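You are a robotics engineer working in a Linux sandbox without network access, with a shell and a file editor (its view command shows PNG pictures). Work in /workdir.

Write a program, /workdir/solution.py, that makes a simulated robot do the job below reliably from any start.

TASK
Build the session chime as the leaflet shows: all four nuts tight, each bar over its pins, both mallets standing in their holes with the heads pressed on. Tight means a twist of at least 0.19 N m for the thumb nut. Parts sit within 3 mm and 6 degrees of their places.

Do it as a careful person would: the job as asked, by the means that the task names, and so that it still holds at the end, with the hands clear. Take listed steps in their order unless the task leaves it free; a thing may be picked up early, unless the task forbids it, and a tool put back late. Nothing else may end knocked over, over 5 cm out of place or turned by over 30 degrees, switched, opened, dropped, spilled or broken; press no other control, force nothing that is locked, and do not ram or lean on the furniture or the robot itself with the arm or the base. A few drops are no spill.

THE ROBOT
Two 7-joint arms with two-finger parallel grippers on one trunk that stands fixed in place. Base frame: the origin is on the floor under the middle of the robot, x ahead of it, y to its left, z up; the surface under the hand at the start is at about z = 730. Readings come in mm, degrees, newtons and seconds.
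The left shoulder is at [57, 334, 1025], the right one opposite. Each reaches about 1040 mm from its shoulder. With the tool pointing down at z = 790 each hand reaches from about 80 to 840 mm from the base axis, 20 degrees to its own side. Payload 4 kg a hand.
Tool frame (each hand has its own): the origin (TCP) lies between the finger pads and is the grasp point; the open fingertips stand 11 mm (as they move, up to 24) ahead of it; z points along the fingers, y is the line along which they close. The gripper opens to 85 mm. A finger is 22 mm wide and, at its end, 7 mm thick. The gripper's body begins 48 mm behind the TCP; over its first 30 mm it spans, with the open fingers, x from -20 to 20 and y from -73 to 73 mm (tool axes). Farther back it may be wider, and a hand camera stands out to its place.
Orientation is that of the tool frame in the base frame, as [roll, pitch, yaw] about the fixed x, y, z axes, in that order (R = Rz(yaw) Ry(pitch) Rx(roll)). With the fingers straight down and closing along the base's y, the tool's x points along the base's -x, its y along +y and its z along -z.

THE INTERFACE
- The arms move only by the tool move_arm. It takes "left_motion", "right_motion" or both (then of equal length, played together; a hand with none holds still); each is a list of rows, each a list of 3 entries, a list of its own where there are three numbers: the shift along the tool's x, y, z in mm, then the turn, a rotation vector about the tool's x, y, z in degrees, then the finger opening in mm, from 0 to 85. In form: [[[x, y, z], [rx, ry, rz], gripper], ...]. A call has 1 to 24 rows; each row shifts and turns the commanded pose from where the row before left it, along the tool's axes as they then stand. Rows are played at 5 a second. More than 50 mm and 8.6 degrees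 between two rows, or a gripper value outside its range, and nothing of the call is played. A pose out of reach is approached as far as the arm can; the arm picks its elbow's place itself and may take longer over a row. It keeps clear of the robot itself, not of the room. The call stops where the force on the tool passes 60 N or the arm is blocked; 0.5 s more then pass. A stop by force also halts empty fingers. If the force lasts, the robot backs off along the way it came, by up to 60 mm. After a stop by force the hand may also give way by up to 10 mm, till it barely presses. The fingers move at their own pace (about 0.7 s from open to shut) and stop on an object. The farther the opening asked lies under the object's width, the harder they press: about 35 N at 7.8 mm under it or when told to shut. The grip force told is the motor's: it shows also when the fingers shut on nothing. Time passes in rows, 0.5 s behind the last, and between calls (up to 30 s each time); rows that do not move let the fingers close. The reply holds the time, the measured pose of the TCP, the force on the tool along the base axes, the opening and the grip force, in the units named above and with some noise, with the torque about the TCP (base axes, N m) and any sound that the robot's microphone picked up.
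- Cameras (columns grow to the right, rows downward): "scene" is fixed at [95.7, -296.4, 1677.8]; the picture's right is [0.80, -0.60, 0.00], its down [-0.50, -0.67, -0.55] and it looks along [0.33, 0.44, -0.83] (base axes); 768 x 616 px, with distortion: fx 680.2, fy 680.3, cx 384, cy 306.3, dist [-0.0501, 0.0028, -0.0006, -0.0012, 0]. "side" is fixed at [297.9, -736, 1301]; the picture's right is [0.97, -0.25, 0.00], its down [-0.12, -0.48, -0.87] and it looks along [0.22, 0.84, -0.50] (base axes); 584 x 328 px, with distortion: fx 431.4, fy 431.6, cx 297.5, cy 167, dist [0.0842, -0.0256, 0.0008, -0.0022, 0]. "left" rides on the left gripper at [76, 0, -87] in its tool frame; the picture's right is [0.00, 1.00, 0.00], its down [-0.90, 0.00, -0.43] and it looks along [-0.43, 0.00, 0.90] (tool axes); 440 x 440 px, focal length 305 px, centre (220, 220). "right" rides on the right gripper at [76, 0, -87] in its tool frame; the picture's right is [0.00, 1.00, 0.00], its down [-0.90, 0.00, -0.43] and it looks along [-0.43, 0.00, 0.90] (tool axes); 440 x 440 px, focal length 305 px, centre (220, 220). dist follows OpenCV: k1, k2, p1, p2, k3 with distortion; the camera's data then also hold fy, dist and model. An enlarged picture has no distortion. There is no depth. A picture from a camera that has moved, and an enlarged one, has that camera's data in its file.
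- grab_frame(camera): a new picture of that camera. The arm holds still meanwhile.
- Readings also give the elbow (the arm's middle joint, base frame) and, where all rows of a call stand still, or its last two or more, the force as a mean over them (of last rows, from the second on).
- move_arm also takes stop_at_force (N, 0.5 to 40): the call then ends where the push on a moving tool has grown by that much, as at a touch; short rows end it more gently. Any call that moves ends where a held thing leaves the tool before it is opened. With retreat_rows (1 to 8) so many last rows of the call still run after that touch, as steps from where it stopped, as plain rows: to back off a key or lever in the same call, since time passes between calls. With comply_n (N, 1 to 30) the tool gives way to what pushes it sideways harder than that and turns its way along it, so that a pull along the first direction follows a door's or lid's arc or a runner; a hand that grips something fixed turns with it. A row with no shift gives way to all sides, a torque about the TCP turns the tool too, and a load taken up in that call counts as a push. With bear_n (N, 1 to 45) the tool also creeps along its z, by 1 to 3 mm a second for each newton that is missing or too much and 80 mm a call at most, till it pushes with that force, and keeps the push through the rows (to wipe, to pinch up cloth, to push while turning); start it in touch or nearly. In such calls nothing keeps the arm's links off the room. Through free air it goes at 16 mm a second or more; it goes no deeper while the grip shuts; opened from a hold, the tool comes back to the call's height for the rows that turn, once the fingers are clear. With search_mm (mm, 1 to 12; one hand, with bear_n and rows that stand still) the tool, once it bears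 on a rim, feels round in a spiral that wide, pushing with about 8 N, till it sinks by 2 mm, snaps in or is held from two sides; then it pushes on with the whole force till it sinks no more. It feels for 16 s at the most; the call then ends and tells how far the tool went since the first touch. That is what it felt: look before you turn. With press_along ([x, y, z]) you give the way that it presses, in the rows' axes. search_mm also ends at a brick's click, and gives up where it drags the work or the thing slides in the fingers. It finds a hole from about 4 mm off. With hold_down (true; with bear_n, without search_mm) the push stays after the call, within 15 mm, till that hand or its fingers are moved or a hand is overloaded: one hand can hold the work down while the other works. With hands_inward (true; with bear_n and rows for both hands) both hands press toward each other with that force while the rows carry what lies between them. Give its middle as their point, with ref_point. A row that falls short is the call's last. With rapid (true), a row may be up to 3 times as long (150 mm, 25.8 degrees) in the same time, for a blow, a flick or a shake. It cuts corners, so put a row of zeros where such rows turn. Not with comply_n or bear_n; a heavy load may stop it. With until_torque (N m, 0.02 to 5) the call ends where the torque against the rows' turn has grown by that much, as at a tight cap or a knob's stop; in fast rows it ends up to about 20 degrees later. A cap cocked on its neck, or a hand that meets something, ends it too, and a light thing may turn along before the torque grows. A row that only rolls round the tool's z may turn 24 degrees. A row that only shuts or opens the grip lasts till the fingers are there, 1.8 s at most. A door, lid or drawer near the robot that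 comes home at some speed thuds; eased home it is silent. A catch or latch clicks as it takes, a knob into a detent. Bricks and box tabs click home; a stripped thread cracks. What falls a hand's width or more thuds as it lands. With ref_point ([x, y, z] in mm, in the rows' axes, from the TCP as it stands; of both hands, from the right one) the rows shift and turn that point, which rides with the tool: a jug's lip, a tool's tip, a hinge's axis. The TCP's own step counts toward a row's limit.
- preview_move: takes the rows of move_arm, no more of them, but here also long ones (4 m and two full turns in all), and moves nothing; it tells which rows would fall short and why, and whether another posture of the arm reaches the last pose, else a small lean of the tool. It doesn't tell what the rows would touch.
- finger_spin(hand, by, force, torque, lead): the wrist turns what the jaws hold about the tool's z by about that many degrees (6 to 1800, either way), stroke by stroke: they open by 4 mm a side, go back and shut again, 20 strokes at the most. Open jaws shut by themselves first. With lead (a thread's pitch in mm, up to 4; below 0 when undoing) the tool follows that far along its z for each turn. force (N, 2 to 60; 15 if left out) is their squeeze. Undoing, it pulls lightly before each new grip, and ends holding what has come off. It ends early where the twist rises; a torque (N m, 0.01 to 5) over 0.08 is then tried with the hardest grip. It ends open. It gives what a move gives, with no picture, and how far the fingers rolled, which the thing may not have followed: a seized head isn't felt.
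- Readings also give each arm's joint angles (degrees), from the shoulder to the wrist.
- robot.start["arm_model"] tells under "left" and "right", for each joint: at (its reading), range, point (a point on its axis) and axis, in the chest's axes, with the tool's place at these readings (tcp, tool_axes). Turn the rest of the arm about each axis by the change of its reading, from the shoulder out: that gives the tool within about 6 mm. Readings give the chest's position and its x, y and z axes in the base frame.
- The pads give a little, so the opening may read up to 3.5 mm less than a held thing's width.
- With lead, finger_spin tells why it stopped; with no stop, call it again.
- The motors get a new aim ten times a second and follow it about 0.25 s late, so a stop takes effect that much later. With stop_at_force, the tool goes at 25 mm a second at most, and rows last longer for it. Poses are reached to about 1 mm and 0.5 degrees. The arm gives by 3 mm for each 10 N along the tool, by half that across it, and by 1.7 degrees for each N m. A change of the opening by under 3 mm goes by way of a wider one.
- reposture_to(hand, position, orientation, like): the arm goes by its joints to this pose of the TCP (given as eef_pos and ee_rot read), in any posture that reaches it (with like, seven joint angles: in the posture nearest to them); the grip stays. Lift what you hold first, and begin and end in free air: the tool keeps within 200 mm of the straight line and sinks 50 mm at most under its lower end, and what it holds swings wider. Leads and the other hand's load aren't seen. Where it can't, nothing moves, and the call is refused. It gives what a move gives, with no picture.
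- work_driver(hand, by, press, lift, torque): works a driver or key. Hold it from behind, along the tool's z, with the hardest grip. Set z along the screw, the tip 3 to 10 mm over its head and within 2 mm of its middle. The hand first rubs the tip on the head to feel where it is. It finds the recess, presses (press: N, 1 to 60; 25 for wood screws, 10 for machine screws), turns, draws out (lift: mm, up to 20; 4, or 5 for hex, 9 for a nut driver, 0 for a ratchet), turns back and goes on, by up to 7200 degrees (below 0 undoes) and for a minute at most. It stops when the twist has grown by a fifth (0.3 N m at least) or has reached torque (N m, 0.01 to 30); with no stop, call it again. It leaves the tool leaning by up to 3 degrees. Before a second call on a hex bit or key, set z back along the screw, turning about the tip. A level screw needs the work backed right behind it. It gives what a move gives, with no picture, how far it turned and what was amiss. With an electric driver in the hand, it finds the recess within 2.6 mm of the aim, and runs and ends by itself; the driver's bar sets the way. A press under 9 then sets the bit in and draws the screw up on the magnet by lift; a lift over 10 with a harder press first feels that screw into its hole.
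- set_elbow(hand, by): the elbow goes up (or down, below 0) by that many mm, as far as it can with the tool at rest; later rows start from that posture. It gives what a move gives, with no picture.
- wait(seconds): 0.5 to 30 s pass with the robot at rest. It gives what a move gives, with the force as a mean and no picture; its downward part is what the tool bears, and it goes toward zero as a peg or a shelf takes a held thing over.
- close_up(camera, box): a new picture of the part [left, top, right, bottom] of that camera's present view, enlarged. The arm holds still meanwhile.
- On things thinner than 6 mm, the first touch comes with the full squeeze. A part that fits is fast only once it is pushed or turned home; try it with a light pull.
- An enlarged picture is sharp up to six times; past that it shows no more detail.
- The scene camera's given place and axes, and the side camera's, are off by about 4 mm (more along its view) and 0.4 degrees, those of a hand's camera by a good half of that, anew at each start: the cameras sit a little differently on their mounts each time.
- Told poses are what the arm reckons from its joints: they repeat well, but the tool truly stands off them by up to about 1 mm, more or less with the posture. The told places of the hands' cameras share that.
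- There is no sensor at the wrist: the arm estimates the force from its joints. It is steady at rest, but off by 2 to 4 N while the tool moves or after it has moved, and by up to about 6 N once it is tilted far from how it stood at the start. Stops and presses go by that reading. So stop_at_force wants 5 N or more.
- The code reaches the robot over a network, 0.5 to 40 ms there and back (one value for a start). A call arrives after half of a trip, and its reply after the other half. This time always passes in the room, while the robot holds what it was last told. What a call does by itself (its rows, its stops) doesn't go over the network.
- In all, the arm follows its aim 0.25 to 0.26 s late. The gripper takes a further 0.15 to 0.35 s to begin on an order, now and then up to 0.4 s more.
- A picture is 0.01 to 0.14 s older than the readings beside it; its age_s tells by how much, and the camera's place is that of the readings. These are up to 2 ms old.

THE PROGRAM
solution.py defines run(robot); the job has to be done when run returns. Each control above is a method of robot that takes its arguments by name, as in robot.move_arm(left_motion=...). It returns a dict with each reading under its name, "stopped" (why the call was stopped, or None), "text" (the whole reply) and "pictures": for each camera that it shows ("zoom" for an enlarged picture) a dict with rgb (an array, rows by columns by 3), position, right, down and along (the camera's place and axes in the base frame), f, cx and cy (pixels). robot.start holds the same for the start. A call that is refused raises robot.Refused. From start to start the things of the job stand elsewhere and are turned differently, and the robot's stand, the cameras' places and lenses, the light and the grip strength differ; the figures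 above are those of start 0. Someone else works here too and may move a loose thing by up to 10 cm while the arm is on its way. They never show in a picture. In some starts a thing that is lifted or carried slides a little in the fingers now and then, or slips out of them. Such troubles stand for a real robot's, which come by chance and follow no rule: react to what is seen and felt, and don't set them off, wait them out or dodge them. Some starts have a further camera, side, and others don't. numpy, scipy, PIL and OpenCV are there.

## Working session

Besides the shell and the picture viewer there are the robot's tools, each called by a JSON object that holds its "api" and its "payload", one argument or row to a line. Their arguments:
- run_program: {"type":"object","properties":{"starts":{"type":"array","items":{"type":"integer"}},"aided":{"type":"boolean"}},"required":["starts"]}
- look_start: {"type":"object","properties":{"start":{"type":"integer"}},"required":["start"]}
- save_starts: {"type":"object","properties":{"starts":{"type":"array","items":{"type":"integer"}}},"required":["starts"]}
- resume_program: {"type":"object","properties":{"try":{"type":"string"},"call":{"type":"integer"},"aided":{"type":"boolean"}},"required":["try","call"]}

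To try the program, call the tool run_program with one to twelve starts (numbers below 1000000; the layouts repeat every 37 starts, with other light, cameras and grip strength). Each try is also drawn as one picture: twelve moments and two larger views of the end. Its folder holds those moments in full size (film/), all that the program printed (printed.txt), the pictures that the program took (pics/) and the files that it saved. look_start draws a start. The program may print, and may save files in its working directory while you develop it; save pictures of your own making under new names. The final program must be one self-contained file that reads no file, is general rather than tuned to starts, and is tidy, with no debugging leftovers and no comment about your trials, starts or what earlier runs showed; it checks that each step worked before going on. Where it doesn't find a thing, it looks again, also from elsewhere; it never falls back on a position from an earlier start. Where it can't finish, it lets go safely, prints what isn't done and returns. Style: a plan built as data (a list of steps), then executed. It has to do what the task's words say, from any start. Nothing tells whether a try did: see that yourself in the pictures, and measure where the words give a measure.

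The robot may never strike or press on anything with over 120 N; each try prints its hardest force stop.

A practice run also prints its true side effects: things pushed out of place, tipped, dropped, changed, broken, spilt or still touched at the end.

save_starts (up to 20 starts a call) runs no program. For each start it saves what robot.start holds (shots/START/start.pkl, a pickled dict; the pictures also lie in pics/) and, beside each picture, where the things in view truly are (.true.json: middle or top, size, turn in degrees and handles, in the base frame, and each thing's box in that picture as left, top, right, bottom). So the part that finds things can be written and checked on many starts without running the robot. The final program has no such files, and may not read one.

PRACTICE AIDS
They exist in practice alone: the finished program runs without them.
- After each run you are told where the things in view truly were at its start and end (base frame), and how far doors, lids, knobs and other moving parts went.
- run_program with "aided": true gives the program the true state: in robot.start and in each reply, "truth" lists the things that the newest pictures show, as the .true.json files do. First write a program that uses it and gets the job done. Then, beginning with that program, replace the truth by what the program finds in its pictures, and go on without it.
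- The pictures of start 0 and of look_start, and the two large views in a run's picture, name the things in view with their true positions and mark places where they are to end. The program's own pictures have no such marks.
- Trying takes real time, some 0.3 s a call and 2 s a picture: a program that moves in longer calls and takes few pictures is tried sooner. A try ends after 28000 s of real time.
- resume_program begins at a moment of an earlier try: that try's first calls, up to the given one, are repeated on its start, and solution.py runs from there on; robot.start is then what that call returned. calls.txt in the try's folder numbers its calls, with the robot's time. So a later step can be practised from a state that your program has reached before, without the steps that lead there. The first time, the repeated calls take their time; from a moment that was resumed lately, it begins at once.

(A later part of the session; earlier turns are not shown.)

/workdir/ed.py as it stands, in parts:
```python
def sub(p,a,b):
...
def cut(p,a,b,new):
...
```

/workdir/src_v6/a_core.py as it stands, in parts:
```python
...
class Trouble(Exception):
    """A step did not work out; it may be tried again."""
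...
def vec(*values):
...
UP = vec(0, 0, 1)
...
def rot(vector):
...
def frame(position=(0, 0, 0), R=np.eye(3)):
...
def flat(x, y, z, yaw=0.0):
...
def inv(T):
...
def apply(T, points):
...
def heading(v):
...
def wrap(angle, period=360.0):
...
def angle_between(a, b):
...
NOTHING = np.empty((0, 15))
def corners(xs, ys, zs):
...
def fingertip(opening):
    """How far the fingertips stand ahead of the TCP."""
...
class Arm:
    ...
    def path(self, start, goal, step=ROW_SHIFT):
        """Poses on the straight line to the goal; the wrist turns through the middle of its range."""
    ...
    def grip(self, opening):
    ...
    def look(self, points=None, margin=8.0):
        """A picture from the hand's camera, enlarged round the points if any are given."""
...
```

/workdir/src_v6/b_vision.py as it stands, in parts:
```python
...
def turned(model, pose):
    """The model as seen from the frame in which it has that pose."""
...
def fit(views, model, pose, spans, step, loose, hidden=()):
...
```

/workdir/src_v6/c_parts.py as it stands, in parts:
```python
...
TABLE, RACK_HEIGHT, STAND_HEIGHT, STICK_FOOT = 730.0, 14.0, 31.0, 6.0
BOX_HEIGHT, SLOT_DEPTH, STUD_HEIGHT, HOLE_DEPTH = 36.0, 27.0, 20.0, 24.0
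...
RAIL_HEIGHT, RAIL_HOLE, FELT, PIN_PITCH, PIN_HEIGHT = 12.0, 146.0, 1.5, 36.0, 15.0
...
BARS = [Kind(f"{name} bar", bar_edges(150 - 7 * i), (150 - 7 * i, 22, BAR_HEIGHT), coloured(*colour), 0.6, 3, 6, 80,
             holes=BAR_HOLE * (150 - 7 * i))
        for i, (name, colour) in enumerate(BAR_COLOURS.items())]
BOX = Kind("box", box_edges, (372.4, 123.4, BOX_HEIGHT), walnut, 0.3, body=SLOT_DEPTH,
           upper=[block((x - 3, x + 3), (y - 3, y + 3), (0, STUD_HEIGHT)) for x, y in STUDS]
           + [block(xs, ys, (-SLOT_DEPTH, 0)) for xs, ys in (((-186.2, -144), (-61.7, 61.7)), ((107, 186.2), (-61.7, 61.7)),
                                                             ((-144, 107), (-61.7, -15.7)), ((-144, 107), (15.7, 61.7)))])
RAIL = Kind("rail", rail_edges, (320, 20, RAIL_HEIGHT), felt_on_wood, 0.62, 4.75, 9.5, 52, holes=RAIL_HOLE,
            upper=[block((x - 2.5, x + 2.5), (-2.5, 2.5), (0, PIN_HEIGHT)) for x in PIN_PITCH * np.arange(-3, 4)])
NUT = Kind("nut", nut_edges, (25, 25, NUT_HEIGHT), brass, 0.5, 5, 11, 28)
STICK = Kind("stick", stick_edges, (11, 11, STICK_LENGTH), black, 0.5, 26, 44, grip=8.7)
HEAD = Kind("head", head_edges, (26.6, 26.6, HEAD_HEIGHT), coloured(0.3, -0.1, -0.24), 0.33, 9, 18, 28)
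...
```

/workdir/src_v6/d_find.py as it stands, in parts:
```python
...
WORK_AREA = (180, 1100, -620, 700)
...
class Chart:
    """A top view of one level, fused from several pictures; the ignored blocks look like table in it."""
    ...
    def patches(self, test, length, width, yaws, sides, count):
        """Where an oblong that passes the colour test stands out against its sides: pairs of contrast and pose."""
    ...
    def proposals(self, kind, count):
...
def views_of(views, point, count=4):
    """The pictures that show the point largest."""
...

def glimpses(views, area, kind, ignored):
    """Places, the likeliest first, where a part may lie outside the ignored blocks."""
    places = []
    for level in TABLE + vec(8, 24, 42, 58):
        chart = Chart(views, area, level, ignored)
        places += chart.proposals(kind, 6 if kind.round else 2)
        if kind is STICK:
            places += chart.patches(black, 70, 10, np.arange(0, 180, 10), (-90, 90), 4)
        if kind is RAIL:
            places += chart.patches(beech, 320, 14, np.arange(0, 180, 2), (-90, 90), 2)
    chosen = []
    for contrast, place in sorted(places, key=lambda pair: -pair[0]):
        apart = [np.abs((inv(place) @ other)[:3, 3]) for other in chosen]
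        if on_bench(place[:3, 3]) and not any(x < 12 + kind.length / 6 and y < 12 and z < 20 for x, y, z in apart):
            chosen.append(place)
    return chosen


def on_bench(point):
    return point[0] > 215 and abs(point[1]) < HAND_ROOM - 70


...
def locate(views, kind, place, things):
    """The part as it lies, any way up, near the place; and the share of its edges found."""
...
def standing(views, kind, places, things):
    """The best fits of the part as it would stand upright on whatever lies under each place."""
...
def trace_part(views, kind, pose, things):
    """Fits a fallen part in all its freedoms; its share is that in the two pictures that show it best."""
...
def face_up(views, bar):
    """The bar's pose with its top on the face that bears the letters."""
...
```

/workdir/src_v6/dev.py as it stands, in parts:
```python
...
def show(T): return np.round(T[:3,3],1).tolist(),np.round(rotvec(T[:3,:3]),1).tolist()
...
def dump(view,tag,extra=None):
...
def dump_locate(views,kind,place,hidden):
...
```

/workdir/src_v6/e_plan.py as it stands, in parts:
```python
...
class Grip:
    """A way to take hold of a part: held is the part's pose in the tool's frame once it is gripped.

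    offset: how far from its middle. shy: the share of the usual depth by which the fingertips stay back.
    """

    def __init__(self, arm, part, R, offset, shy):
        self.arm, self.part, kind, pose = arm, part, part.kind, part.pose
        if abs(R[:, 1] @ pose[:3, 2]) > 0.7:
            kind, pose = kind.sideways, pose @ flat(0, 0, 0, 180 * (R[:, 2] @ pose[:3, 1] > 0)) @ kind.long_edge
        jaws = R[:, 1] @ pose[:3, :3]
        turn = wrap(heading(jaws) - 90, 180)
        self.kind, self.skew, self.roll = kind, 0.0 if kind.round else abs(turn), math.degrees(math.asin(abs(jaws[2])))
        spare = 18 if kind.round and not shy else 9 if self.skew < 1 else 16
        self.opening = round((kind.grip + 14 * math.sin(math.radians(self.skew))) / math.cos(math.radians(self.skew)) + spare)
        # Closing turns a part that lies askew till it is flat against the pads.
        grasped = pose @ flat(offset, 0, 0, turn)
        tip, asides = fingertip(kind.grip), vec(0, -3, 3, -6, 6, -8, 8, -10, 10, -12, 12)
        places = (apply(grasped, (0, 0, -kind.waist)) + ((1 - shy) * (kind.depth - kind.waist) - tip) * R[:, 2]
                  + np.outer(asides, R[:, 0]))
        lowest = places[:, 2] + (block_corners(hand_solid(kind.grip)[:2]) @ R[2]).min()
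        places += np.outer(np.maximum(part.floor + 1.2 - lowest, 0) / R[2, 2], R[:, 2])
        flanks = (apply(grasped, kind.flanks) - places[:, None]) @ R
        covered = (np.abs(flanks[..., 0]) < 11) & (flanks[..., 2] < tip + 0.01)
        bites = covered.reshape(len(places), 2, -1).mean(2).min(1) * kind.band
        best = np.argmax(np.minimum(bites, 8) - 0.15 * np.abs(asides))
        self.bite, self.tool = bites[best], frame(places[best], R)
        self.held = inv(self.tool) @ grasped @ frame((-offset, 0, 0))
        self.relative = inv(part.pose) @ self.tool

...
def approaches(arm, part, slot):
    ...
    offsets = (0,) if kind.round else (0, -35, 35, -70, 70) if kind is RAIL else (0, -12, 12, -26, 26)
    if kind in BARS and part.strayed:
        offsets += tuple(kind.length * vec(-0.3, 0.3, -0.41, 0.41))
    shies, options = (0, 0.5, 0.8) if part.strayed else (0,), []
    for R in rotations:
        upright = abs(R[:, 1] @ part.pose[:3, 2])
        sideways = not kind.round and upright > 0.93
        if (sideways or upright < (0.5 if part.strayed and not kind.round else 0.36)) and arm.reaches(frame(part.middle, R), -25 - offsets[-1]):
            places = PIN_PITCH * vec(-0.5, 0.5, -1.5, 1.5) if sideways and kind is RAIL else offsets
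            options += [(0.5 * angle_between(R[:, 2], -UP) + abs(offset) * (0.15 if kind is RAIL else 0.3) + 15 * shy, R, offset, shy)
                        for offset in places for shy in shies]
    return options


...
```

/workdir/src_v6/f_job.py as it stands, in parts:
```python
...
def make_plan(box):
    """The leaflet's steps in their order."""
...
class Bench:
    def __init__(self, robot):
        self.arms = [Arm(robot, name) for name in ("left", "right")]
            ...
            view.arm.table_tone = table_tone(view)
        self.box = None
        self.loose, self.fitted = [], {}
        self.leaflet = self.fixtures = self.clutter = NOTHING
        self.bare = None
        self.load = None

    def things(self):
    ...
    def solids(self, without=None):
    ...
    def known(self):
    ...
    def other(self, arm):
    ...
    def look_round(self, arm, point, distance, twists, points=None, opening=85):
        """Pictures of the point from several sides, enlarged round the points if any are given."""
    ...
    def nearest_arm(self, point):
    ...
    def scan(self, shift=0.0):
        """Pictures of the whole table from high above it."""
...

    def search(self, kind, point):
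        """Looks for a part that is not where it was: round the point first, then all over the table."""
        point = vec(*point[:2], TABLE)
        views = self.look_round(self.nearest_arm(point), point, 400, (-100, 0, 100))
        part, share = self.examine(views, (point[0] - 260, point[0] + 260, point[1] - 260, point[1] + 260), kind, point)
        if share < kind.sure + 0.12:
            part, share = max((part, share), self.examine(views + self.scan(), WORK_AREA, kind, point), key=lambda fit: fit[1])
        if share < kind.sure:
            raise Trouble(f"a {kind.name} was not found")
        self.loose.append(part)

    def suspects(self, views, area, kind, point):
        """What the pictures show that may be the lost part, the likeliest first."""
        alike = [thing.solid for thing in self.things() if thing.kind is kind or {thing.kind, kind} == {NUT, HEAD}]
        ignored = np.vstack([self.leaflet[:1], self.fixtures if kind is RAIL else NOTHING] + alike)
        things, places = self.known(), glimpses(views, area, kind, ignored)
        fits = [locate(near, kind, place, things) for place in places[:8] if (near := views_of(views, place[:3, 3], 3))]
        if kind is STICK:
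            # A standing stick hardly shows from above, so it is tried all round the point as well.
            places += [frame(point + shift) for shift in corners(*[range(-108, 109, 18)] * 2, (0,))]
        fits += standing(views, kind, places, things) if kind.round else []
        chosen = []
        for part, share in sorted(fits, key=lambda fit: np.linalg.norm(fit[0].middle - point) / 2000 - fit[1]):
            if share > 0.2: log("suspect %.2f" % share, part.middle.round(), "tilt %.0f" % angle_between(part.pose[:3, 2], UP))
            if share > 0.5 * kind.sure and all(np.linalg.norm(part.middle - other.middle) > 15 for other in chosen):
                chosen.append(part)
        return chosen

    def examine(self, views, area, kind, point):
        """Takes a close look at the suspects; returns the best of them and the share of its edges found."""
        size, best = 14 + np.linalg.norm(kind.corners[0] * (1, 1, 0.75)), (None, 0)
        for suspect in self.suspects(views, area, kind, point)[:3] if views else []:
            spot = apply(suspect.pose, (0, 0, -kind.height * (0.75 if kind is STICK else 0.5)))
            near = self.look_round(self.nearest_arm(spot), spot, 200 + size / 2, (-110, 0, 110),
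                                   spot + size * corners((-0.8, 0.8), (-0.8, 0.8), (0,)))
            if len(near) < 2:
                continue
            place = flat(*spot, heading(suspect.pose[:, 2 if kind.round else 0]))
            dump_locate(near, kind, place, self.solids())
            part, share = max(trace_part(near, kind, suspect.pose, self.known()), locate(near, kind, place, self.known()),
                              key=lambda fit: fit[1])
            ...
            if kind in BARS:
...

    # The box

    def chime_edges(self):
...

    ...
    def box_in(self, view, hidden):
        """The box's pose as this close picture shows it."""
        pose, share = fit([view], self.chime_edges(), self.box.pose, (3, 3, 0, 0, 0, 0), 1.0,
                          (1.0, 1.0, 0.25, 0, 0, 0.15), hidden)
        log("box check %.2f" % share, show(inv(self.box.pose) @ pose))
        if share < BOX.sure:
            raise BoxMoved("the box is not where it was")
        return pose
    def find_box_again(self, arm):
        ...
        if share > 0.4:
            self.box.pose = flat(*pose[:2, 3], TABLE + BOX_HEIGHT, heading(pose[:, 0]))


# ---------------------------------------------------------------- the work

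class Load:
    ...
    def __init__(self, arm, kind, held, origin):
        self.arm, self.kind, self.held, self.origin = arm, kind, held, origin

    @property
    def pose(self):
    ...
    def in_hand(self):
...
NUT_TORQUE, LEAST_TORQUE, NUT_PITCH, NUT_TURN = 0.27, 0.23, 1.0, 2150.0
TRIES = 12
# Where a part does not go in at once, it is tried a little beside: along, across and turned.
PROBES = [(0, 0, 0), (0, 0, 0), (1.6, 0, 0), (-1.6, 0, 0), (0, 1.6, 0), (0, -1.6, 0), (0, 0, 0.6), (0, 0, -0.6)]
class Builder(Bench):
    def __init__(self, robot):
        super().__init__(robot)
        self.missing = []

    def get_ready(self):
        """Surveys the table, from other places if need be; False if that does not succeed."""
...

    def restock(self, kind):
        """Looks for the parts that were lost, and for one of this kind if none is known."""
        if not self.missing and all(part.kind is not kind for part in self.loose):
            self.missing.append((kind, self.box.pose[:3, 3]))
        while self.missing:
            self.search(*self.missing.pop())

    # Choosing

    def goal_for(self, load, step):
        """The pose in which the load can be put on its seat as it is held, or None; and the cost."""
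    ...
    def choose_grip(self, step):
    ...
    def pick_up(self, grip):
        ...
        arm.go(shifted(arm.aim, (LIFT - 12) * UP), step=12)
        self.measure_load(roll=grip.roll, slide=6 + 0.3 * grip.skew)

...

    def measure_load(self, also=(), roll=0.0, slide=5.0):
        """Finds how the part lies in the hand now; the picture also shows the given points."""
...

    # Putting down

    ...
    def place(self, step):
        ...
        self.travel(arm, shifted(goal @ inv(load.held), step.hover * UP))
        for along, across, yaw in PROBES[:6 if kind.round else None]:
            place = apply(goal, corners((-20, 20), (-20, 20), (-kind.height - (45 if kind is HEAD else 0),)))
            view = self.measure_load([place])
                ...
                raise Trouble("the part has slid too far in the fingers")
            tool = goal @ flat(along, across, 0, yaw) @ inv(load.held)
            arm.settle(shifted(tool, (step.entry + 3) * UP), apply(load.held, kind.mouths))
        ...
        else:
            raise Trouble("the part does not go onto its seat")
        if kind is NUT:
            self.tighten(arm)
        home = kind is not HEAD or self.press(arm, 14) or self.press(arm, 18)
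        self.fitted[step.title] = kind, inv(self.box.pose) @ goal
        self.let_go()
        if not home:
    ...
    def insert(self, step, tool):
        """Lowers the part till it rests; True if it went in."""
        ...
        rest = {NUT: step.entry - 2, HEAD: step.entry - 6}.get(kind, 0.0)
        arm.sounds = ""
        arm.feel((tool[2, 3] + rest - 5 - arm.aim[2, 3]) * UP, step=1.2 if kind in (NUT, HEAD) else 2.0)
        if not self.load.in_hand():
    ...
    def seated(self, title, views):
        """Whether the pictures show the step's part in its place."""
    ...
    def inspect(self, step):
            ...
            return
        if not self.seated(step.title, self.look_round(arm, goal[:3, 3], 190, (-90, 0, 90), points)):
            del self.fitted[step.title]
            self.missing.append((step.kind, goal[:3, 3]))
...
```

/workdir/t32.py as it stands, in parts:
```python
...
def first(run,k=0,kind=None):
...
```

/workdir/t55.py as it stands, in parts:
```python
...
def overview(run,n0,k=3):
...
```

View /workdir/v/a.png

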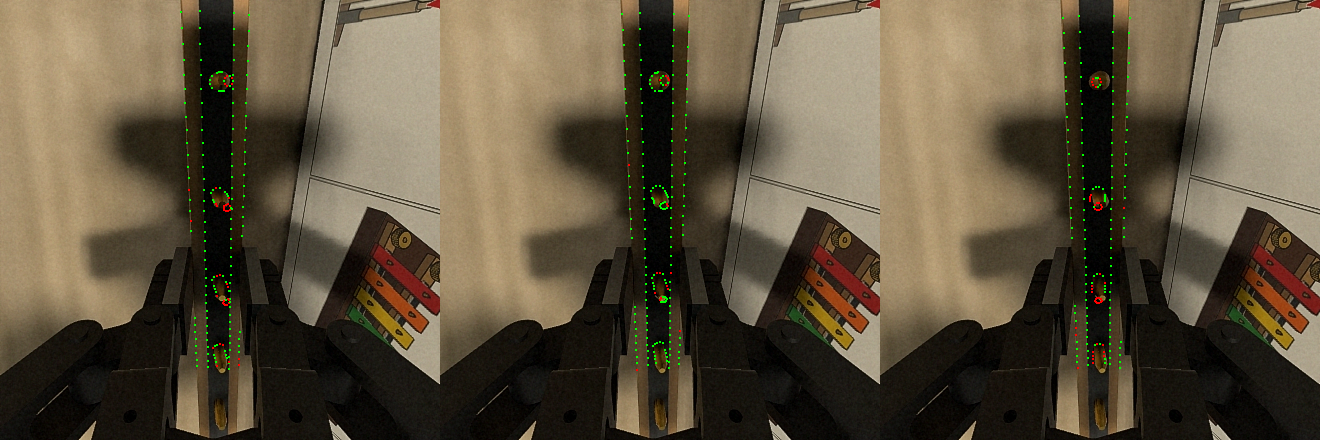

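```bash
cd /workdir; cat > /tmp/e1.py <<'E'
import sys; sys.path.insert(0,'/workdir')
from ed import *
F='f_job.py'
# ---- in-hand roll
sub(F,'''        self.measure_load(roll=grip.roll, slide=6 + 0.3 * grip.skew)''','''        self.measure_load(slide=6 + 0.3 * grip.skew)''')
cut(F,'    def measure_load(self','    # Putting down','''    def measure_load(self, also=(), slide=5.0):
        """Finds how the part lies in the hand now; the picture also shows the given points."""
        load = self.load
        if not load.in_hand():
            raise Trouble("the part slipped out")
        view = load.arm.look(np.vstack([apply(load.pose, load.kind.corners), *also]), 12)
        dump(view, "held", (load.kind.name, load.held))
        # The part can slide and swivel between the pads, and roll flat against them.
        pads = view.tool @ frame((0, 0, fingertip(load.kind.grip) - load.kind.band / 2))
        roll = math.degrees(math.asin(load.held[1, 2]))
        for spans, step, loose in (((slide, 1, 3, 0, 4, 1.4), 1.0, (0.5 + slide / 10, 0.5, 0.6, 0.8, 0.7, 0.6)),
                                   ((24, 0, 12, 0, 24, 8), 2.5, (8, 0.7, 5, 2, 8, 3))):
            fits = []
            for turn in np.linspace(0, -roll, 1 + int(abs(roll) / 2.5)):
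                attitude = frame(R=rot((turn, 0, 0))) @ inv(pads) @ view.tool @ load.held
                pose, share = fit([view], turned(load.kind.edges, attitude), pads, spans, step, loose)
                fits.append((inv(view.tool) @ pose @ attitude, share - 0.004 * abs(turn)))
            held, share = max(fits, key=lambda fit: fit[1])
            log("held %.2f" % share, show(inv(pads) @ view.tool @ held @ inv(load.held) @ inv(view.tool) @ pads), "H", show(held)[0])
            if share > load.kind.sure:
                load.held = held
                return view
        raise Trouble("cannot tell how the part lies in the hand")

''')
# ---- box drift
sub(F,'''        self.box = None
        self.loose''','''        self.box, self.box_touched = None, False
        self.loose''')
sub(F,'''(3, 3, 0, 0, 0, 0), 1.0,
                          (1.0, 1.0, 0.25, 0, 0, 0.15), hidden)''','''(4, 4, 0, 0, 0, 0), 1.0,
                          (1.0, 1.0, 0.25, 0, 0, 0.15), hidden)''')
sub(F,'''        if share < BOX.sure:
            raise BoxMoved''','''        if share < BOX.sure or self.box_touched and math.dist(pose[:3, 3], self.box.pose[:3, 3]) > 1.8:
            raise BoxMoved''')
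sub(F,'''            self.box.pose = flat(*pose[:2, 3], TABLE + BOX_HEIGHT, heading(pose[:, 0]))


#''','''            self.box.pose = flat(*pose[:2, 3], TABLE + BOX_HEIGHT, heading(pose[:, 0]))
        self.box_touched = False


#''')
sub(F,'''        self.arm, self.kind, self.held, self.origin = arm, kind, held, origin
''','''        self.arm, self.kind, self.held, self.origin = arm, kind, held, origin
        self.probes = PROBES[:6 if kind.round else None]
''')
sub(F,'''        for along, across, yaw in PROBES[:6 if kind.round else None]:
            place''','''        while load.probes:
            place''')
sub(F,'''            tool = goal @ flat(along, across, 0, yaw) @ inv(load.held)''','''            along, across, yaw = load.probes.pop(0)
            tool = goal @ flat(along, across, 0, yaw) @ inv(load.held)''')
sub(F,'''        else:
            raise Trouble("the part does not go onto its seat")''','''        else:
            load.probes = PROBES[:]
            raise Trouble("the part does not go onto its seat")''')
sub(F,'''        self.fitted[step.title] = kind, inv(self.box.pose) @ goal
''','''        self.fitted[step.title] = kind, inv(self.box.pose) @ goal if kind is HEAD else step.seat
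''')
sub(F,'''        arm.sounds = ""
''','''        arm.sounds, self.box_touched = "", True
''')
sub(F,'''            return
        if not self.seated(step.title, self.look_round(arm, goal[:3, 3], 190, (-90, 0, 90), points)):''','''            return
        self.find_box_again(arm)
        if not self.seated(step.title, self.look_round(arm, goal[:3, 3], 190, (-90, 0, 90), points)):''')
sub(F,'TRIES = 12','TRIES = 16')
# ---- search
sub(F,'''        self.bare = None
        self.load = None
''','''        self.bare = self.load = None
        self.ghosts, self.failed_searches = [], 0
''')
cut(F,'    def search(self','    # The box\n','''    def search(self, kind, point):
        """Looks for a part that is not where it was: round the point first, then all over the table.

        A search that fails makes the next one look from other places, and at more of what it glimpses.
        """
        point, variation = vec(*point[:2], TABLE), wrap(43 * self.failed_searches, 70)
        twists = vec(-105, 0, 105) + variation
        views = self.look_round(self.nearest_arm(point), point, 400, twists)
        near = (point[0] - 260, point[0] + 260, point[1] - 260, point[1] + 260)
        part, share = self.examine(self.suspects(views, near, kind, point), twists)
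        if share < kind.sure + 0.12:
            farther = self.suspects(views + self.scan(2 * abs(variation)), WORK_AREA, kind, point)
            part, share = max((part, share), self.examine(farther, twists), key=lambda fit: fit[1])
        if share < kind.sure:
            self.failed_searches += 1
            raise Trouble(f"a {kind.name} was not found")
        self.loose.append(part)
        self.ghosts, self.failed_searches = [], 0

    def suspects(self, views, area, kind, point):
        """What the pictures show that may be the lost part, the likeliest first."""
        if not views:
            return []
        alike = [thing.solid for thing in self.things() if thing.kind is kind or {thing.kind, kind} == {NUT, HEAD}]
        ignored = np.vstack([self.leaflet[:1], self.fixtures if kind is RAIL else NOTHING] + alike)
        chime = np.vstack([thing.solid for thing in self.things() if thing not in self.loose])
        things, places = self.known(), glimpses(views, area, kind, [ignored, np.vstack([ignored, chime])])
        fits = [locate(near, kind, place, things) for place in places[:12 + 6 * min(self.failed_searches, 3)]
                if (near := views_of(views, place[:3, 3], 3))]
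        if kind is STICK:
            # A standing stick hardly shows from above, so it is tried all round the point as well.
            places += [frame(point + shift) for shift in corners(*[range(-108, 109, 18)] * 2, (0,))]
        fits += standing(views, kind, places, things) if kind.round else []

        def doubt(fit):
            middle = fit[0].middle
            return math.dist(middle, point) / 2000 + 0.15 * sum(math.dist(middle, ghost) < 15 for ghost in self.ghosts) - fit[1]

        chosen = []
        for part, share in sorted(fits, key=doubt):
            if share > 0.2: log("suspect %.2f" % share, part.middle.round(), "tilt %.0f" % angle_between(part.pose[:3, 2], UP))
            if share > 0.5 * kind.sure and all(math.dist(part.middle, other.middle) > 15 for other in chosen):
                chosen.append(part)
        return chosen

    def examine(self, suspects, twists):
        """Takes a close look at the first suspects; returns the best of them and the share of its edges found."""
        best = None, 0
        for suspect in suspects[:3]:
            kind = suspect.kind
            size = 14 + np.linalg.norm(kind.corners[0] * (1, 1, 0.75))
            spot = apply(suspect.pose, (0, 0, -kind.height * (0.75 if kind is STICK else 0.5)))
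            near = self.look_round(self.nearest_arm(spot), spot, 200 + size / 2, twists,
                                   spot + size * corners((-0.8, 0.8), (-0.8, 0.8), (0,)))
            self.ghosts.append(suspect.middle)
            if len(near) < 2:
                continue
            place = flat(*spot, heading(suspect.pose[:, 2 if kind.round else 0]))
            dump_locate(near, kind, place, self.solids())
            part, share = max(trace_part(near, kind, suspect.pose, self.known()), locate(near, kind, place, self.known()),
                              key=lambda fit: fit[1])
            log("LOCATE", kind.name, "%.2f" % share, show(part.pose), "middle", part.middle.round(1), "tilt %.0f" % angle_between(part.pose[:3, 2], UP))
            if kind in BARS:
                part.pose = face_up(near, part)
            best = max(best, (part, share), key=lambda fit: fit[1])
            if share > kind.sure + 0.12:
                break
        return best

''')
cut(F,'    def restock(self','    # Choosing','''    def restock(self, kind):
        """Looks for the parts that were lost, and for one of this kind if none is known."""
        while self.missing:
            lost, point = self.missing.pop()
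            self.last_seen[lost] = point
            self.search(lost, point)
        if all(part.kind is not kind for part in self.loose):
            self.search(kind, self.last_seen.get(kind, self.box.pose[:3, 3]))

''')
sub(F,'''        self.missing = []

    def get_ready''','''        self.missing, self.last_seen = [], {}

    def get_ready''')
cut('d_find.py','def glimpses(','def on_bench','''def glimpses(views, area, kind, blinds):
    """Places, the likeliest first, where a part may lie. Each of the blinds is a solid that is ignored in its turn."""
    ranked = []
    for ignored in blinds:
        places = []
        for level in TABLE + vec(8, 24, 42, 58):
            chart = Chart(views, area, level, ignored)
            places += chart.proposals(kind, 6 if kind.round else 2)
            if kind is STICK:
                places += chart.patches(black, 70, 10, np.arange(0, 180, 10), (-90, 90), 5)
            if kind is RAIL:
                places += chart.patches(beech, 320, 14, np.arange(0, 180, 2), (-90, 90), 2)
        ranked += enumerate(place for _, place in sorted(places, key=lambda pair: -pair[0]))
    chosen = []
    for _, place in sorted(ranked, key=lambda pair: pair[0]):
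        apart = [np.abs((inv(place) @ other)[:3, 3]) for other in chosen]
        if on_bench(place[:3, 3]) and not any(x < 12 + kind.length / 6 and y < 12 and z < 20 for x, y, z in apart):
            chosen.append(place)
    return chosen


''')
# ---- grips along a stick
E='e_plan.py'
sub(E,'''        grasped = pose @ flat(offset, 0, 0, turn)
''','''        slide = offset * (-UP if kind.round else vec(1, 0, 0))
        grasped = pose @ flat(*slide, turn)
''')
sub(E,"grasped @ frame((-offset, 0, 0))","grasped @ frame(-slide)")
sub(E,"    offset: how far from its middle. shy","    offset: how far along it from the usual place. shy")
sub(E,'''            places = PIN_PITCH * vec(-0.5, 0.5, -1.5, 1.5) if sideways and kind is RAIL else offsets
''','''            places = PIN_PITCH * vec(-0.5, 0.5, -1.5, 1.5) if sideways and kind is RAIL else offsets
            if kind is STICK and abs(R[:, 2] @ line) < 0.6 and part.tilt > 45:
                places = (0, 30, 65, 100)
''')
E
python3 /tmp/e1.py && ./mk x_none && cat > t56.py <<'E'
from t55 import *
def log(*a):
    if a[0].startswith(('suspect','GRIP')): print(*a)
t18.log=log
b,vs=overview('025_start2',383);plan=make_plan(b.box.pose)
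b.fitted={st.title:(st.kind,st.seat) for st in plan[:14]};b.loose=[p for p in b.loose if p.kind is HEAD]
pt=vec(640,-150,TABLE);t=time.time()
s=b.suspects(vs,(pt[0]-260,pt[0]+260,pt[1]-260,pt[1]+260),STICK,pt);print(time.time()-t)
b.loose.append(s[0]);t=time.time();b.choose_grip(plan[14]);print(time.time()-t)
E
python3 t56.py
```

```text
suspect 0.75 [ 650. -160.  769.] tilt 61
suspect 0.52 [692.  -3. 784.] tilt 94
suspect 0.44 [700.  61. 801.] tilt 72
suspect 0.37 [633. -42. 788.] tilt 90
suspect 0.32 [ 664. -218.  768.] tilt 77
suspect 0.35 [674.  -4. 784.] tilt 92
suspect 0.29 [ 724. -227.  733.] tilt 92
suspect 0.22 [ 641. -134.  818.] tilt 4
suspect 0.29 [ 660. -413.  807.] tilt 1
suspect 0.27 [699. 111. 815.] tilt 36
suspect 0.25 [653. 102. 776.] tilt 106
70.39847230911255
GRIP mallet stick 2 right ([645.5, -96.2, 804.9], [-49.7, 46.3, 84.5]) cost -42 tilt 13 roll 0 skew 0 bite 18.7 off 65 shy 0.8 of 3708 left 90
3.895535945892334
```

```bash
cd /workdir; sed -i 's/^TRIES=7/TRIES=10/; s/^SEED=1/SEED=3/; s/^P=.*/P={"rail":0.35,"nut":0.4,"stick":0.8,"head":0.6}/' src/x_drop.py; ./mk x_drop
```

```text
(no output)
```

{"api": "run_program", "payload": {
  "starts": [2,3,4,14,54,44,46,49]
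}}

```text
start 2: the program ran to its end; ended at 1706 s after 733 calls; force stops 0; side effects: none; picture: runs/026_start2/film.png
truly, at the start (base frame, mm): sound box middle [653.0, 30.0, 758.0], turned -89.0 degrees; pin rail middle [769.0, 7.0, 743.0], turned -90.0 degrees; pin rail middle [818.0, 53.0, 743.0], turned -87.0 degrees; red bar middle [616.0, 343.0, 747.0], turned 10.0 degrees; orange bar middle [740.0, 365.0, 747.0], turned 10.0 degrees; yellow bar middle [533.0, 329.0, 747.0], turned 10.0 degrees; green bar middle [781.0, 372.0, 747.0], turned 10.0 degrees; blue bar middle [657.0, 351.0, 747.0], turned 10.0 degrees; purple bar middle [574.0, 336.0, 747.0], turned 10.0 degrees; pink bar middle [470.0, 145.0, 733.0], turned 140.0 degrees; mallet stick middle [667.0, -254.0, 809.0], turned 87.0 degrees; mallet stick middle [717.0, -257.0, 809.0], turned 87.0 degrees; thumb nut middle [530.0, -349.0, 737.0], turned -2.0 degrees; thumb nut middle [756.0, -380.0, 737.0], turned -158.0 degrees; thumb nut middle [417.0, -63.0, 737.0], turned -171.0 degrees; thumb nut middle [525.0, 25.0, 737.0], turned -116.0 degrees
truly, at the end (base frame, mm): sound box middle [653.0, 30.0, 758.0], turned -89.0 degrees; pin rail middle [689.0, 49.0, 779.0], turned 88.0 degrees; pin rail middle [618.0, 48.0, 779.0], turned -86.0 degrees; red bar middle [652.0, 158.0, 783.0], turned 91.0 degrees; orange bar middle [652.0, 122.0, 783.0], turned 91.0 degrees; yellow bar middle [653.0, 84.0, 783.0], turned 91.0 degrees; green bar middle [654.0, 50.0, 783.0], turned 91.0 degrees; blue bar middle [654.0, 13.0, 783.0], turned 91.0 degrees; purple bar middle [655.0, -23.0, 783.0], turned 91.0 degrees; pink bar middle [656.0, -60.0, 783.0], turned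 91.0 degrees; mallet stick middle [872.0, -123.0, 736.0], turned -180.0 degrees; mallet stick middle [686.0, -138.0, 815.0], turned 148.0 degrees; thumb nut middle [684.0, -97.0, 791.0], turned -102.0 degrees; thumb nut middle [628.0, -98.0, 791.0], turned 28.0 degrees; thumb nut middle [606.0, 193.0, 791.0], turned 29.0 degrees; thumb nut middle [693.0, 195.0, 791.0], turned 148.0 degrees
['mallet stick 2', 'mallet head 2']
fitted 15 real 3096 s cpu 571 elbows 378 -389 rss 428

start 3: the program ran to its end; ended at 2387 s after 895 calls; force stops 0; side effects: none; picture: runs/026_start3/film.png
truly, at the start (base frame, mm): sound box middle [641.0, 132.0, 758.0], turned -90.0 degrees; pin rail middle [765.0, 165.0, 743.0], turned -89.0 degrees; pin rail middle [826.0, 109.0, 743.0], turned -96.0 degrees; red bar middle [656.0, 419.0, 747.0], turned 5.0 degrees; orange bar middle [781.0, 430.0, 747.0], turned 5.0 degrees; yellow bar middle [572.0, 411.0, 747.0], turned 5.0 degrees; green bar middle [823.0, 433.0, 747.0], turned 5.0 degrees; blue bar middle [698.0, 422.0, 747.0], turned 5.0 degrees; purple bar middle [614.0, 415.0, 747.0], turned 5.0 degrees; pink bar middle [1001.0, 412.0, 733.0], turned -22.0 degrees; mallet stick middle [644.0, -154.0, 809.0], turned 78.0 degrees; mallet stick middle [693.0, -164.0, 809.0], turned 78.0 degrees; thumb nut middle [513.0, 144.0, 737.0], turned -155.0 degrees; thumb nut middle [448.0, -95.0, 737.0], turned -149.0 degrees; thumb nut middle [839.0, -109.0, 737.0], turned -52.0 degrees; thumb nut middle [773.0, -188.0, 737.0], turned -89.0 degrees
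truly, at the end (base frame, mm): sound box middle [642.0, 132.0, 758.0], turned -90.0 degrees; pin rail middle [678.0, 151.0, 779.0], turned -93.0 degrees; pin rail middle [607.0, 152.0, 779.0], turned -87.0 degrees; red bar middle [644.0, 260.0, 783.0], turned -90.0 degrees; orange bar middle [643.0, 224.0, 783.0], turned 90.0 degrees; yellow bar middle [636.0, 201.0, 783.0], turned 90.0 degrees; green bar middle [644.0, 151.0, 783.0], turned -90.0 degrees; blue bar middle [643.0, 116.0, 783.0], turned -90.0 degrees; purple bar middle [642.0, 79.0, 783.0], turned -90.0 degrees; pink bar middle [910.0, 451.0, 733.0], turned 34.0 degrees; mallet stick middle [611.0, -36.0, 815.0], turned 78.0 degrees; mallet stick middle [671.0, -36.0, 815.0], turned 47.0 degrees; thumb nut middle [614.0, 5.0, 791.0], turned 154.0 degrees; thumb nut middle [600.0, 297.0, 791.0], turned 169.0 degrees; thumb nut middle [686.0, 296.0, 791.0], turned -83.0 degrees; thumb nut middle [757.0, -182.0, 737.0], turned -114.0 degrees
['thumb nut 4', 'yellow bar', 'pink bar']
fitted 14 real 4099 s cpu 1012 elbows 434 -477 rss 497

start 4: the program ran to its end; ended at 4875 s after 1660 calls; force stops 0; side effects: chime stick0 on the floor; picture: runs/026_start4/film.png
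truly, at the start (base frame, mm): sound box middle [470.0, 9.0, 758.0], turned 172.0 degrees; pin rail middle [714.0, -53.0, 743.0], turned -85.0 degrees; pin rail middle [770.0, -29.0, 743.0], turned -89.0 degrees; red bar middle [696.0, 252.0, 747.0], turned 6.0 degrees; orange bar middle [821.0, 265.0, 747.0], turned 6.0 degrees; yellow bar middle [612.0, 243.0, 747.0], turned 6.0 degrees; green bar middle [863.0, 269.0, 747.0], turned 6.0 degrees; blue bar middle [737.0, 256.0, 747.0], turned 6.0 degrees; purple bar middle [654.0, 247.0, 747.0], turned 6.0 degrees; pink bar middle [486.0, 168.0, 733.0], turned -148.0 degrees; mallet stick middle [645.0, -316.0, 809.0], turned 86.0 degrees; mallet stick middle [695.0, -319.0, 809.0], turned 86.0 degrees; thumb nut middle [548.0, -151.0, 737.0], turned 153.0 degrees; thumb nut middle [430.0, -204.0, 737.0], turned 144.0 degrees; thumb nut middle [486.0, -269.0, 737.0], turned -38.0 degrees; thumb nut middle [590.0, -199.0, 737.0], turned -4.0 degrees
truly, at the end (base frame, mm): sound box middle [470.0, 10.0, 758.0], turned 172.0 degrees; pin rail middle [484.0, -28.0, 779.0], turned 169.0 degrees; pin rail middle [494.0, 43.0, 779.0], turned 175.0 degrees; red bar middle [595.0, -8.0, 783.0], turned -8.0 degrees; orange bar middle [560.0, -2.0, 783.0], turned -8.0 degrees; yellow bar middle [523.0, 2.0, 783.0], turned -8.0 degrees; green bar middle [488.0, 8.0, 783.0], turned -8.0 degrees; blue bar middle [452.0, 12.0, 783.0], turned -8.0 degrees; purple bar middle [418.0, 17.0, 783.0], turned -8.0 degrees; pink bar middle [383.0, 23.0, 783.0], turned 172.0 degrees; mallet stick middle [174.0, -328.0, 7.0], turned 69.0 degrees; mallet stick middle [307.0, 63.0, 815.0], turned -179.0 degrees; thumb nut middle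 [348.0, 55.0, 791.0], turned 109.0 degrees; thumb nut middle [341.0, 33.0, 773.0], turned -36.0 degrees; thumb nut middle [340.0, 0.0, 791.0], turned -162.0 degrees; thumb nut middle [639.0, 30.0, 791.0], turned -58.0 degrees
['thumb nut 4', 'mallet stick 2', 'mallet head 2']
fitted 14 real 8716 s cpu 3194 elbows 377 -446 rss 651

start 14: the program ran to its end; ended at 2681 s after 1318 calls; force stops 0; side effects: none; picture: runs/026_start14/film.png
truly, at the start (base frame, mm): sound box middle [550.0, -42.0, 758.0], turned -103.0 degrees; pin rail middle [689.0, -77.0, 743.0], turned -92.0 degrees; pin rail middle [762.0, -53.0, 743.0], turned -97.0 degrees; red bar middle [645.0, 262.0, 747.0], turned 12.0 degrees; orange bar middle [769.0, 288.0, 747.0], turned 12.0 degrees; yellow bar middle [563.0, 244.0, 747.0], turned 12.0 degrees; green bar middle [810.0, 297.0, 747.0], turned 12.0 degrees; blue bar middle [687.0, 271.0, 747.0], turned 12.0 degrees; purple bar middle [604.0, 253.0, 747.0], turned 12.0 degrees; pink bar middle [358.0, 142.0, 733.0], turned -68.0 degrees; mallet stick middle [650.0, -284.0, 809.0], turned 93.0 degrees; mallet stick middle [700.0, -281.0, 809.0], turned 93.0 degrees; thumb nut middle [761.0, -348.0, 737.0], turned -96.0 degrees; thumb nut middle [595.0, -401.0, 737.0], turned -150.0 degrees; thumb nut middle [459.0, -381.0, 737.0], turned -132.0 degrees; thumb nut middle [869.0, -323.0, 737.0], turned 92.0 degrees
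truly, at the end (base frame, mm): sound box middle [550.0, -42.0, 758.0], turned -103.0 degrees; pin rail middle [589.0, -32.0, 779.0], turned -106.0 degrees; pin rail middle [520.0, -16.0, 779.0], turned -100.0 degrees; red bar middle [579.0, 82.0, 783.0], turned 77.0 degrees; orange bar middle [571.0, 47.0, 783.0], turned 77.0 degrees; yellow bar middle [563.0, 12.0, 783.0], turned 77.0 degrees; green bar middle [555.0, -23.0, 783.0], turned -103.0 degrees; blue bar middle [547.0, -58.0, 783.0], turned 77.0 degrees; purple bar middle [539.0, -93.0, 783.0], turned 77.0 degrees; pink bar middle [531.0, -129.0, 783.0], turned -103.0 degrees; mallet stick middle [568.0, -303.0, 750.0], turned 111.0 degrees; mallet stick middle [483.0, -200.0, 815.0], turned 60.0 degrees; thumb nut middle [544.0, 128.0, 791.0], turned 150.0 degrees; thumb nut middle [628.0, 108.0, 791.0], turned 77.0 degrees; thumb nut middle [549.0, -172.0, 791.0], turned 121.0 degrees; thumb nut middle [494.0, -160.0, 791.0], turned 179.0 degrees
['mallet stick 2', 'mallet head 1', 'mallet head 2']
fitted 14 real 4218 s cpu 687 elbows 459 -506 rss 449

start 54: the program ran to its end; ended at 3237 s after 1162 calls; force stops 0; side effects: none; picture: runs/026_start54/film.png
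truly, at the start (base frame, mm): sound box middle [506.0, 30.0, 758.0], turned 95.0 degrees; pin rail middle [662.0, 29.0, 743.0], turned 72.0 degrees; pin rail middle [762.0, 5.0, 743.0], turned -94.0 degrees; red bar middle [556.0, 359.0, 747.0], turned -4.0 degrees; orange bar middle [682.0, 350.0, 747.0], turned -4.0 degrees; yellow bar middle [473.0, 365.0, 747.0], turned -4.0 degrees; green bar middle [724.0, 347.0, 747.0], turned -4.0 degrees; blue bar middle [598.0, 356.0, 747.0], turned -4.0 degrees; purple bar middle [514.0, 362.0, 747.0], turned -4.0 degrees; pink bar middle [946.0, 247.0, 733.0], turned 141.0 degrees; mallet stick middle [685.0, -219.0, 809.0], turned 95.0 degrees; mallet stick middle [735.0, -214.0, 809.0], turned 95.0 degrees; thumb nut middle [680.0, -297.0, 737.0], turned 79.0 degrees; thumb nut middle [565.0, -234.0, 737.0], turned -75.0 degrees; thumb nut middle [732.0, -308.0, 737.0], turned -16.0 degrees; thumb nut middle [733.0, -360.0, 737.0], turned -173.0 degrees
truly, at the end (base frame, mm): sound box middle [506.0, 30.0, 758.0], turned 95.0 degrees; pin rail middle [473.0, 9.0, 779.0], turned 92.0 degrees; pin rail middle [544.0, 16.0, 779.0], turned 98.0 degrees; red bar middle [518.0, -94.0, 783.0], turned -85.0 degrees; orange bar middle [515.0, -59.0, 783.0], turned -85.0 degrees; yellow bar middle [512.0, -24.0, 783.0], turned 95.0 degrees; green bar middle [509.0, 12.0, 783.0], turned 95.0 degrees; blue bar middle [506.0, 48.0, 783.0], turned 96.0 degrees; purple bar middle [503.0, 84.0, 783.0], turned 95.0 degrees; pink bar middle [498.0, 120.0, 783.0], turned 95.0 degrees; mallet stick middle [522.0, 201.0, 815.0], turned 175.0 degrees; mallet stick middle [494.0, 165.0, 783.0], turned 2.0 degrees; thumb nut middle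 [523.0, 160.0, 791.0], turned 52.0 degrees; thumb nut middle [502.0, 106.0, 746.0], turned 173.0 degrees; thumb nut middle [468.0, 155.0, 791.0], turned -136.0 degrees; thumb nut middle [564.0, -129.0, 791.0], turned -144.0 degrees
['thumb nut 4', 'mallet stick 2', 'mallet head 1', 'mallet head 2']
fitted 13 real 5830 s cpu 1873 elbows 490 -365 rss 741

start 44: the program ran to its end; ended at 1501 s after 638 calls; force stops 0; side effects: none; picture: runs/026_start44/film.png
truly, at the start (base frame, mm): sound box middle [537.0, -34.0, 758.0], turned -90.0 degrees; pin rail middle [673.0, 34.0, 743.0], turned -88.0 degrees; pin rail middle [721.0, -63.0, 743.0], turned -90.0 degrees; red bar middle [529.0, 303.0, 747.0], turned -3.0 degrees; orange bar middle [655.0, 298.0, 747.0], turned -3.0 degrees; yellow bar middle [445.0, 307.0, 747.0], turned -3.0 degrees; green bar middle [697.0, 296.0, 747.0], turned -3.0 degrees; blue bar middle [571.0, 301.0, 747.0], turned -3.0 degrees; purple bar middle [487.0, 305.0, 747.0], turned -3.0 degrees; pink bar middle [870.0, 179.0, 733.0], turned 84.0 degrees; mallet stick middle [630.0, -289.0, 809.0], turned 96.0 degrees; mallet stick middle [679.0, -283.0, 809.0], turned 96.0 degrees; thumb nut middle [623.0, -394.0, 737.0], turned -76.0 degrees; thumb nut middle [542.0, -278.0, 737.0], turned -69.0 degrees; thumb nut middle [315.0, -171.0, 737.0], turned -76.0 degrees; thumb nut middle [381.0, -59.0, 737.0], turned 34.0 degrees
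truly, at the end (base frame, mm): sound box middle [537.0, -35.0, 758.0], turned -90.0 degrees; pin rail middle [574.0, -17.0, 779.0], turned -93.0 degrees; pin rail middle [502.0, -16.0, 779.0], turned -87.0 degrees; red bar middle [538.0, 92.0, 783.0], turned 90.0 degrees; orange bar middle [538.0, 55.0, 783.0], turned 90.0 degrees; yellow bar middle [538.0, 19.0, 783.0], turned 90.0 degrees; green bar middle [538.0, -17.0, 783.0], turned 89.0 degrees; blue bar middle [538.0, -53.0, 783.0], turned -91.0 degrees; purple bar middle [538.0, -89.0, 783.0], turned 90.0 degrees; pink bar middle [537.0, -124.0, 783.0], turned 89.0 degrees; mallet stick middle [506.0, -203.0, 815.0], turned 161.0 degrees; mallet stick middle [566.0, -203.0, 815.0], turned 55.0 degrees; thumb nut middle [564.0, -162.0, 791.0], turned 122.0 degrees; thumb nut middle [509.0, -162.0, 791.0], turned 133.0 degrees; thumb nut middle [582.0, 129.0, 791.0], turned 131.0 degrees; thumb nut middle [495.0, 130.0, 791.0], turned -108.0 degrees
['mallet head 2']
fitted 16 real 2895 s cpu 699 elbows 404 -440 rss 432

start 46: the program ran to its end; ended at 2134 s after 861 calls; force stops 0; side effects: none; picture: runs/026_start46/film.png
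truly, at the start (base frame, mm): sound box middle [545.0, 11.0, 758.0], turned -90.0 degrees; pin rail middle [426.0, -61.0, 743.0], turned -79.0 degrees; pin rail middle [717.0, 24.0, 743.0], turned -87.0 degrees; red bar middle [569.0, 321.0, 747.0], turned -5.0 degrees; orange bar middle [695.0, 311.0, 747.0], turned -5.0 degrees; yellow bar middle [485.0, 328.0, 747.0], turned -5.0 degrees; green bar middle [737.0, 308.0, 747.0], turned -5.0 degrees; blue bar middle [611.0, 318.0, 747.0], turned -5.0 degrees; purple bar middle [527.0, 324.0, 747.0], turned -5.0 degrees; pink bar middle [910.0, 291.0, 733.0], turned -151.0 degrees; mallet stick middle [661.0, -198.0, 809.0], turned 96.0 degrees; mallet stick middle [710.0, -192.0, 809.0], turned 96.0 degrees; thumb nut middle [500.0, -334.0, 737.0], turned -112.0 degrees; thumb nut middle [646.0, -104.0, 737.0], turned 64.0 degrees; thumb nut middle [660.0, -292.0, 737.0], turned 155.0 degrees; thumb nut middle [800.0, -250.0, 737.0], turned 1.0 degrees
truly, at the end (base frame, mm): sound box middle [544.0, 12.0, 758.0], turned -90.0 degrees; pin rail middle [579.0, 31.0, 779.0], turned -93.0 degrees; pin rail middle [508.0, 30.0, 779.0], turned -87.0 degrees; red bar middle [544.0, 138.0, 783.0], turned -90.0 degrees; orange bar middle [544.0, 102.0, 783.0], turned -90.0 degrees; yellow bar middle [542.0, 68.0, 783.0], turned -90.0 degrees; green bar middle [544.0, 32.0, 783.0], turned -90.0 degrees; blue bar middle [544.0, -6.0, 783.0], turned -90.0 degrees; purple bar middle [545.0, -41.0, 783.0], turned -90.0 degrees; pink bar middle [545.0, -78.0, 783.0], turned -89.0 degrees; mallet stick middle [551.0, -198.0, 736.0], turned 96.0 degrees; mallet stick middle [515.0, -157.0, 815.0], turned 69.0 degrees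; thumb nut middle [572.0, -116.0, 791.0], turned 177.0 degrees; thumb nut middle [586.0, 176.0, 791.0], turned -32.0 degrees; thumb nut middle [500.0, 176.0, 791.0], turned 86.0 degrees; thumb nut middle [517.0, -116.0, 791.0], turned -137.0 degrees
['mallet stick 1', 'mallet head 1']
fitted 15 real 3250 s cpu 605 elbows 532 -449 rss 434

start 49: the program ran to its end; ended at 5148 s after 1800 calls; force stops 0; side effects: none; picture: runs/026_start49/film.png
truly, at the start (base frame, mm): sound box middle [433.0, 2.0, 758.0], turned -162.0 degrees; pin rail middle [669.0, -14.0, 743.0], turned -88.0 degrees; pin rail middle [712.0, -54.0, 743.0], turned -91.0 degrees; red bar middle [488.0, 317.0, 747.0], turned -26.0 degrees; orange bar middle [602.0, 262.0, 747.0], turned -26.0 degrees; yellow bar middle [413.0, 354.0, 747.0], turned -26.0 degrees; green bar middle [640.0, 244.0, 747.0], turned -26.0 degrees; blue bar middle [526.0, 299.0, 747.0], turned -26.0 degrees; purple bar middle [451.0, 336.0, 747.0], turned -26.0 degrees; pink bar middle [564.0, 281.0, 747.0], turned -26.0 degrees; mallet stick middle [602.0, -276.0, 809.0], turned 70.0 degrees; mallet stick middle [649.0, -293.0, 809.0], turned 70.0 degrees; thumb nut middle [430.0, -239.0, 737.0], turned -49.0 degrees; thumb nut middle [365.0, -312.0, 737.0], turned -59.0 degrees; thumb nut middle [717.0, -293.0, 737.0], turned -58.0 degrees; thumb nut middle [821.0, -285.0, 737.0], turned 0.0 degrees
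truly, at the end (base frame, mm): sound box middle [433.0, 2.0, 758.0], turned -162.0 degrees; pin rail middle [463.0, -25.0, 779.0], turned 15.0 degrees; pin rail middle [440.0, 42.0, 779.0], turned -159.0 degrees; red bar middle [554.0, 42.0, 783.0], turned -162.0 degrees; orange bar middle [520.0, 31.0, 783.0], turned -162.0 degrees; yellow bar middle [486.0, 20.0, 783.0], turned -162.0 degrees; green bar middle [452.0, 8.0, 783.0], turned -161.0 degrees; blue bar middle [418.0, -3.0, 783.0], turned 18.0 degrees; purple bar middle [384.0, -13.0, 783.0], turned 18.0 degrees; pink bar middle [348.0, -25.0, 783.0], turned -162.0 degrees; mallet stick middle [603.0, -276.0, 809.0], turned 59.0 degrees; mallet stick middle [264.0, -22.0, 815.0], turned 159.0 degrees; thumb nut middle [576.0, 95.0, 791.0], turned -105.0 degrees; thumb nut middle [304.0, -11.0, 791.0], turned 93.0 degrees; thumb nut middle [603.0, 12.0, 791.0], turned 129.0 degrees; thumb nut middle [321.0, -64.0, 791.0], turned -175.0 degrees
['mallet stick 2', 'mallet head 2']
fitted 15 real 9284 s cpu 3664 elbows 373 -638 rss 653
```

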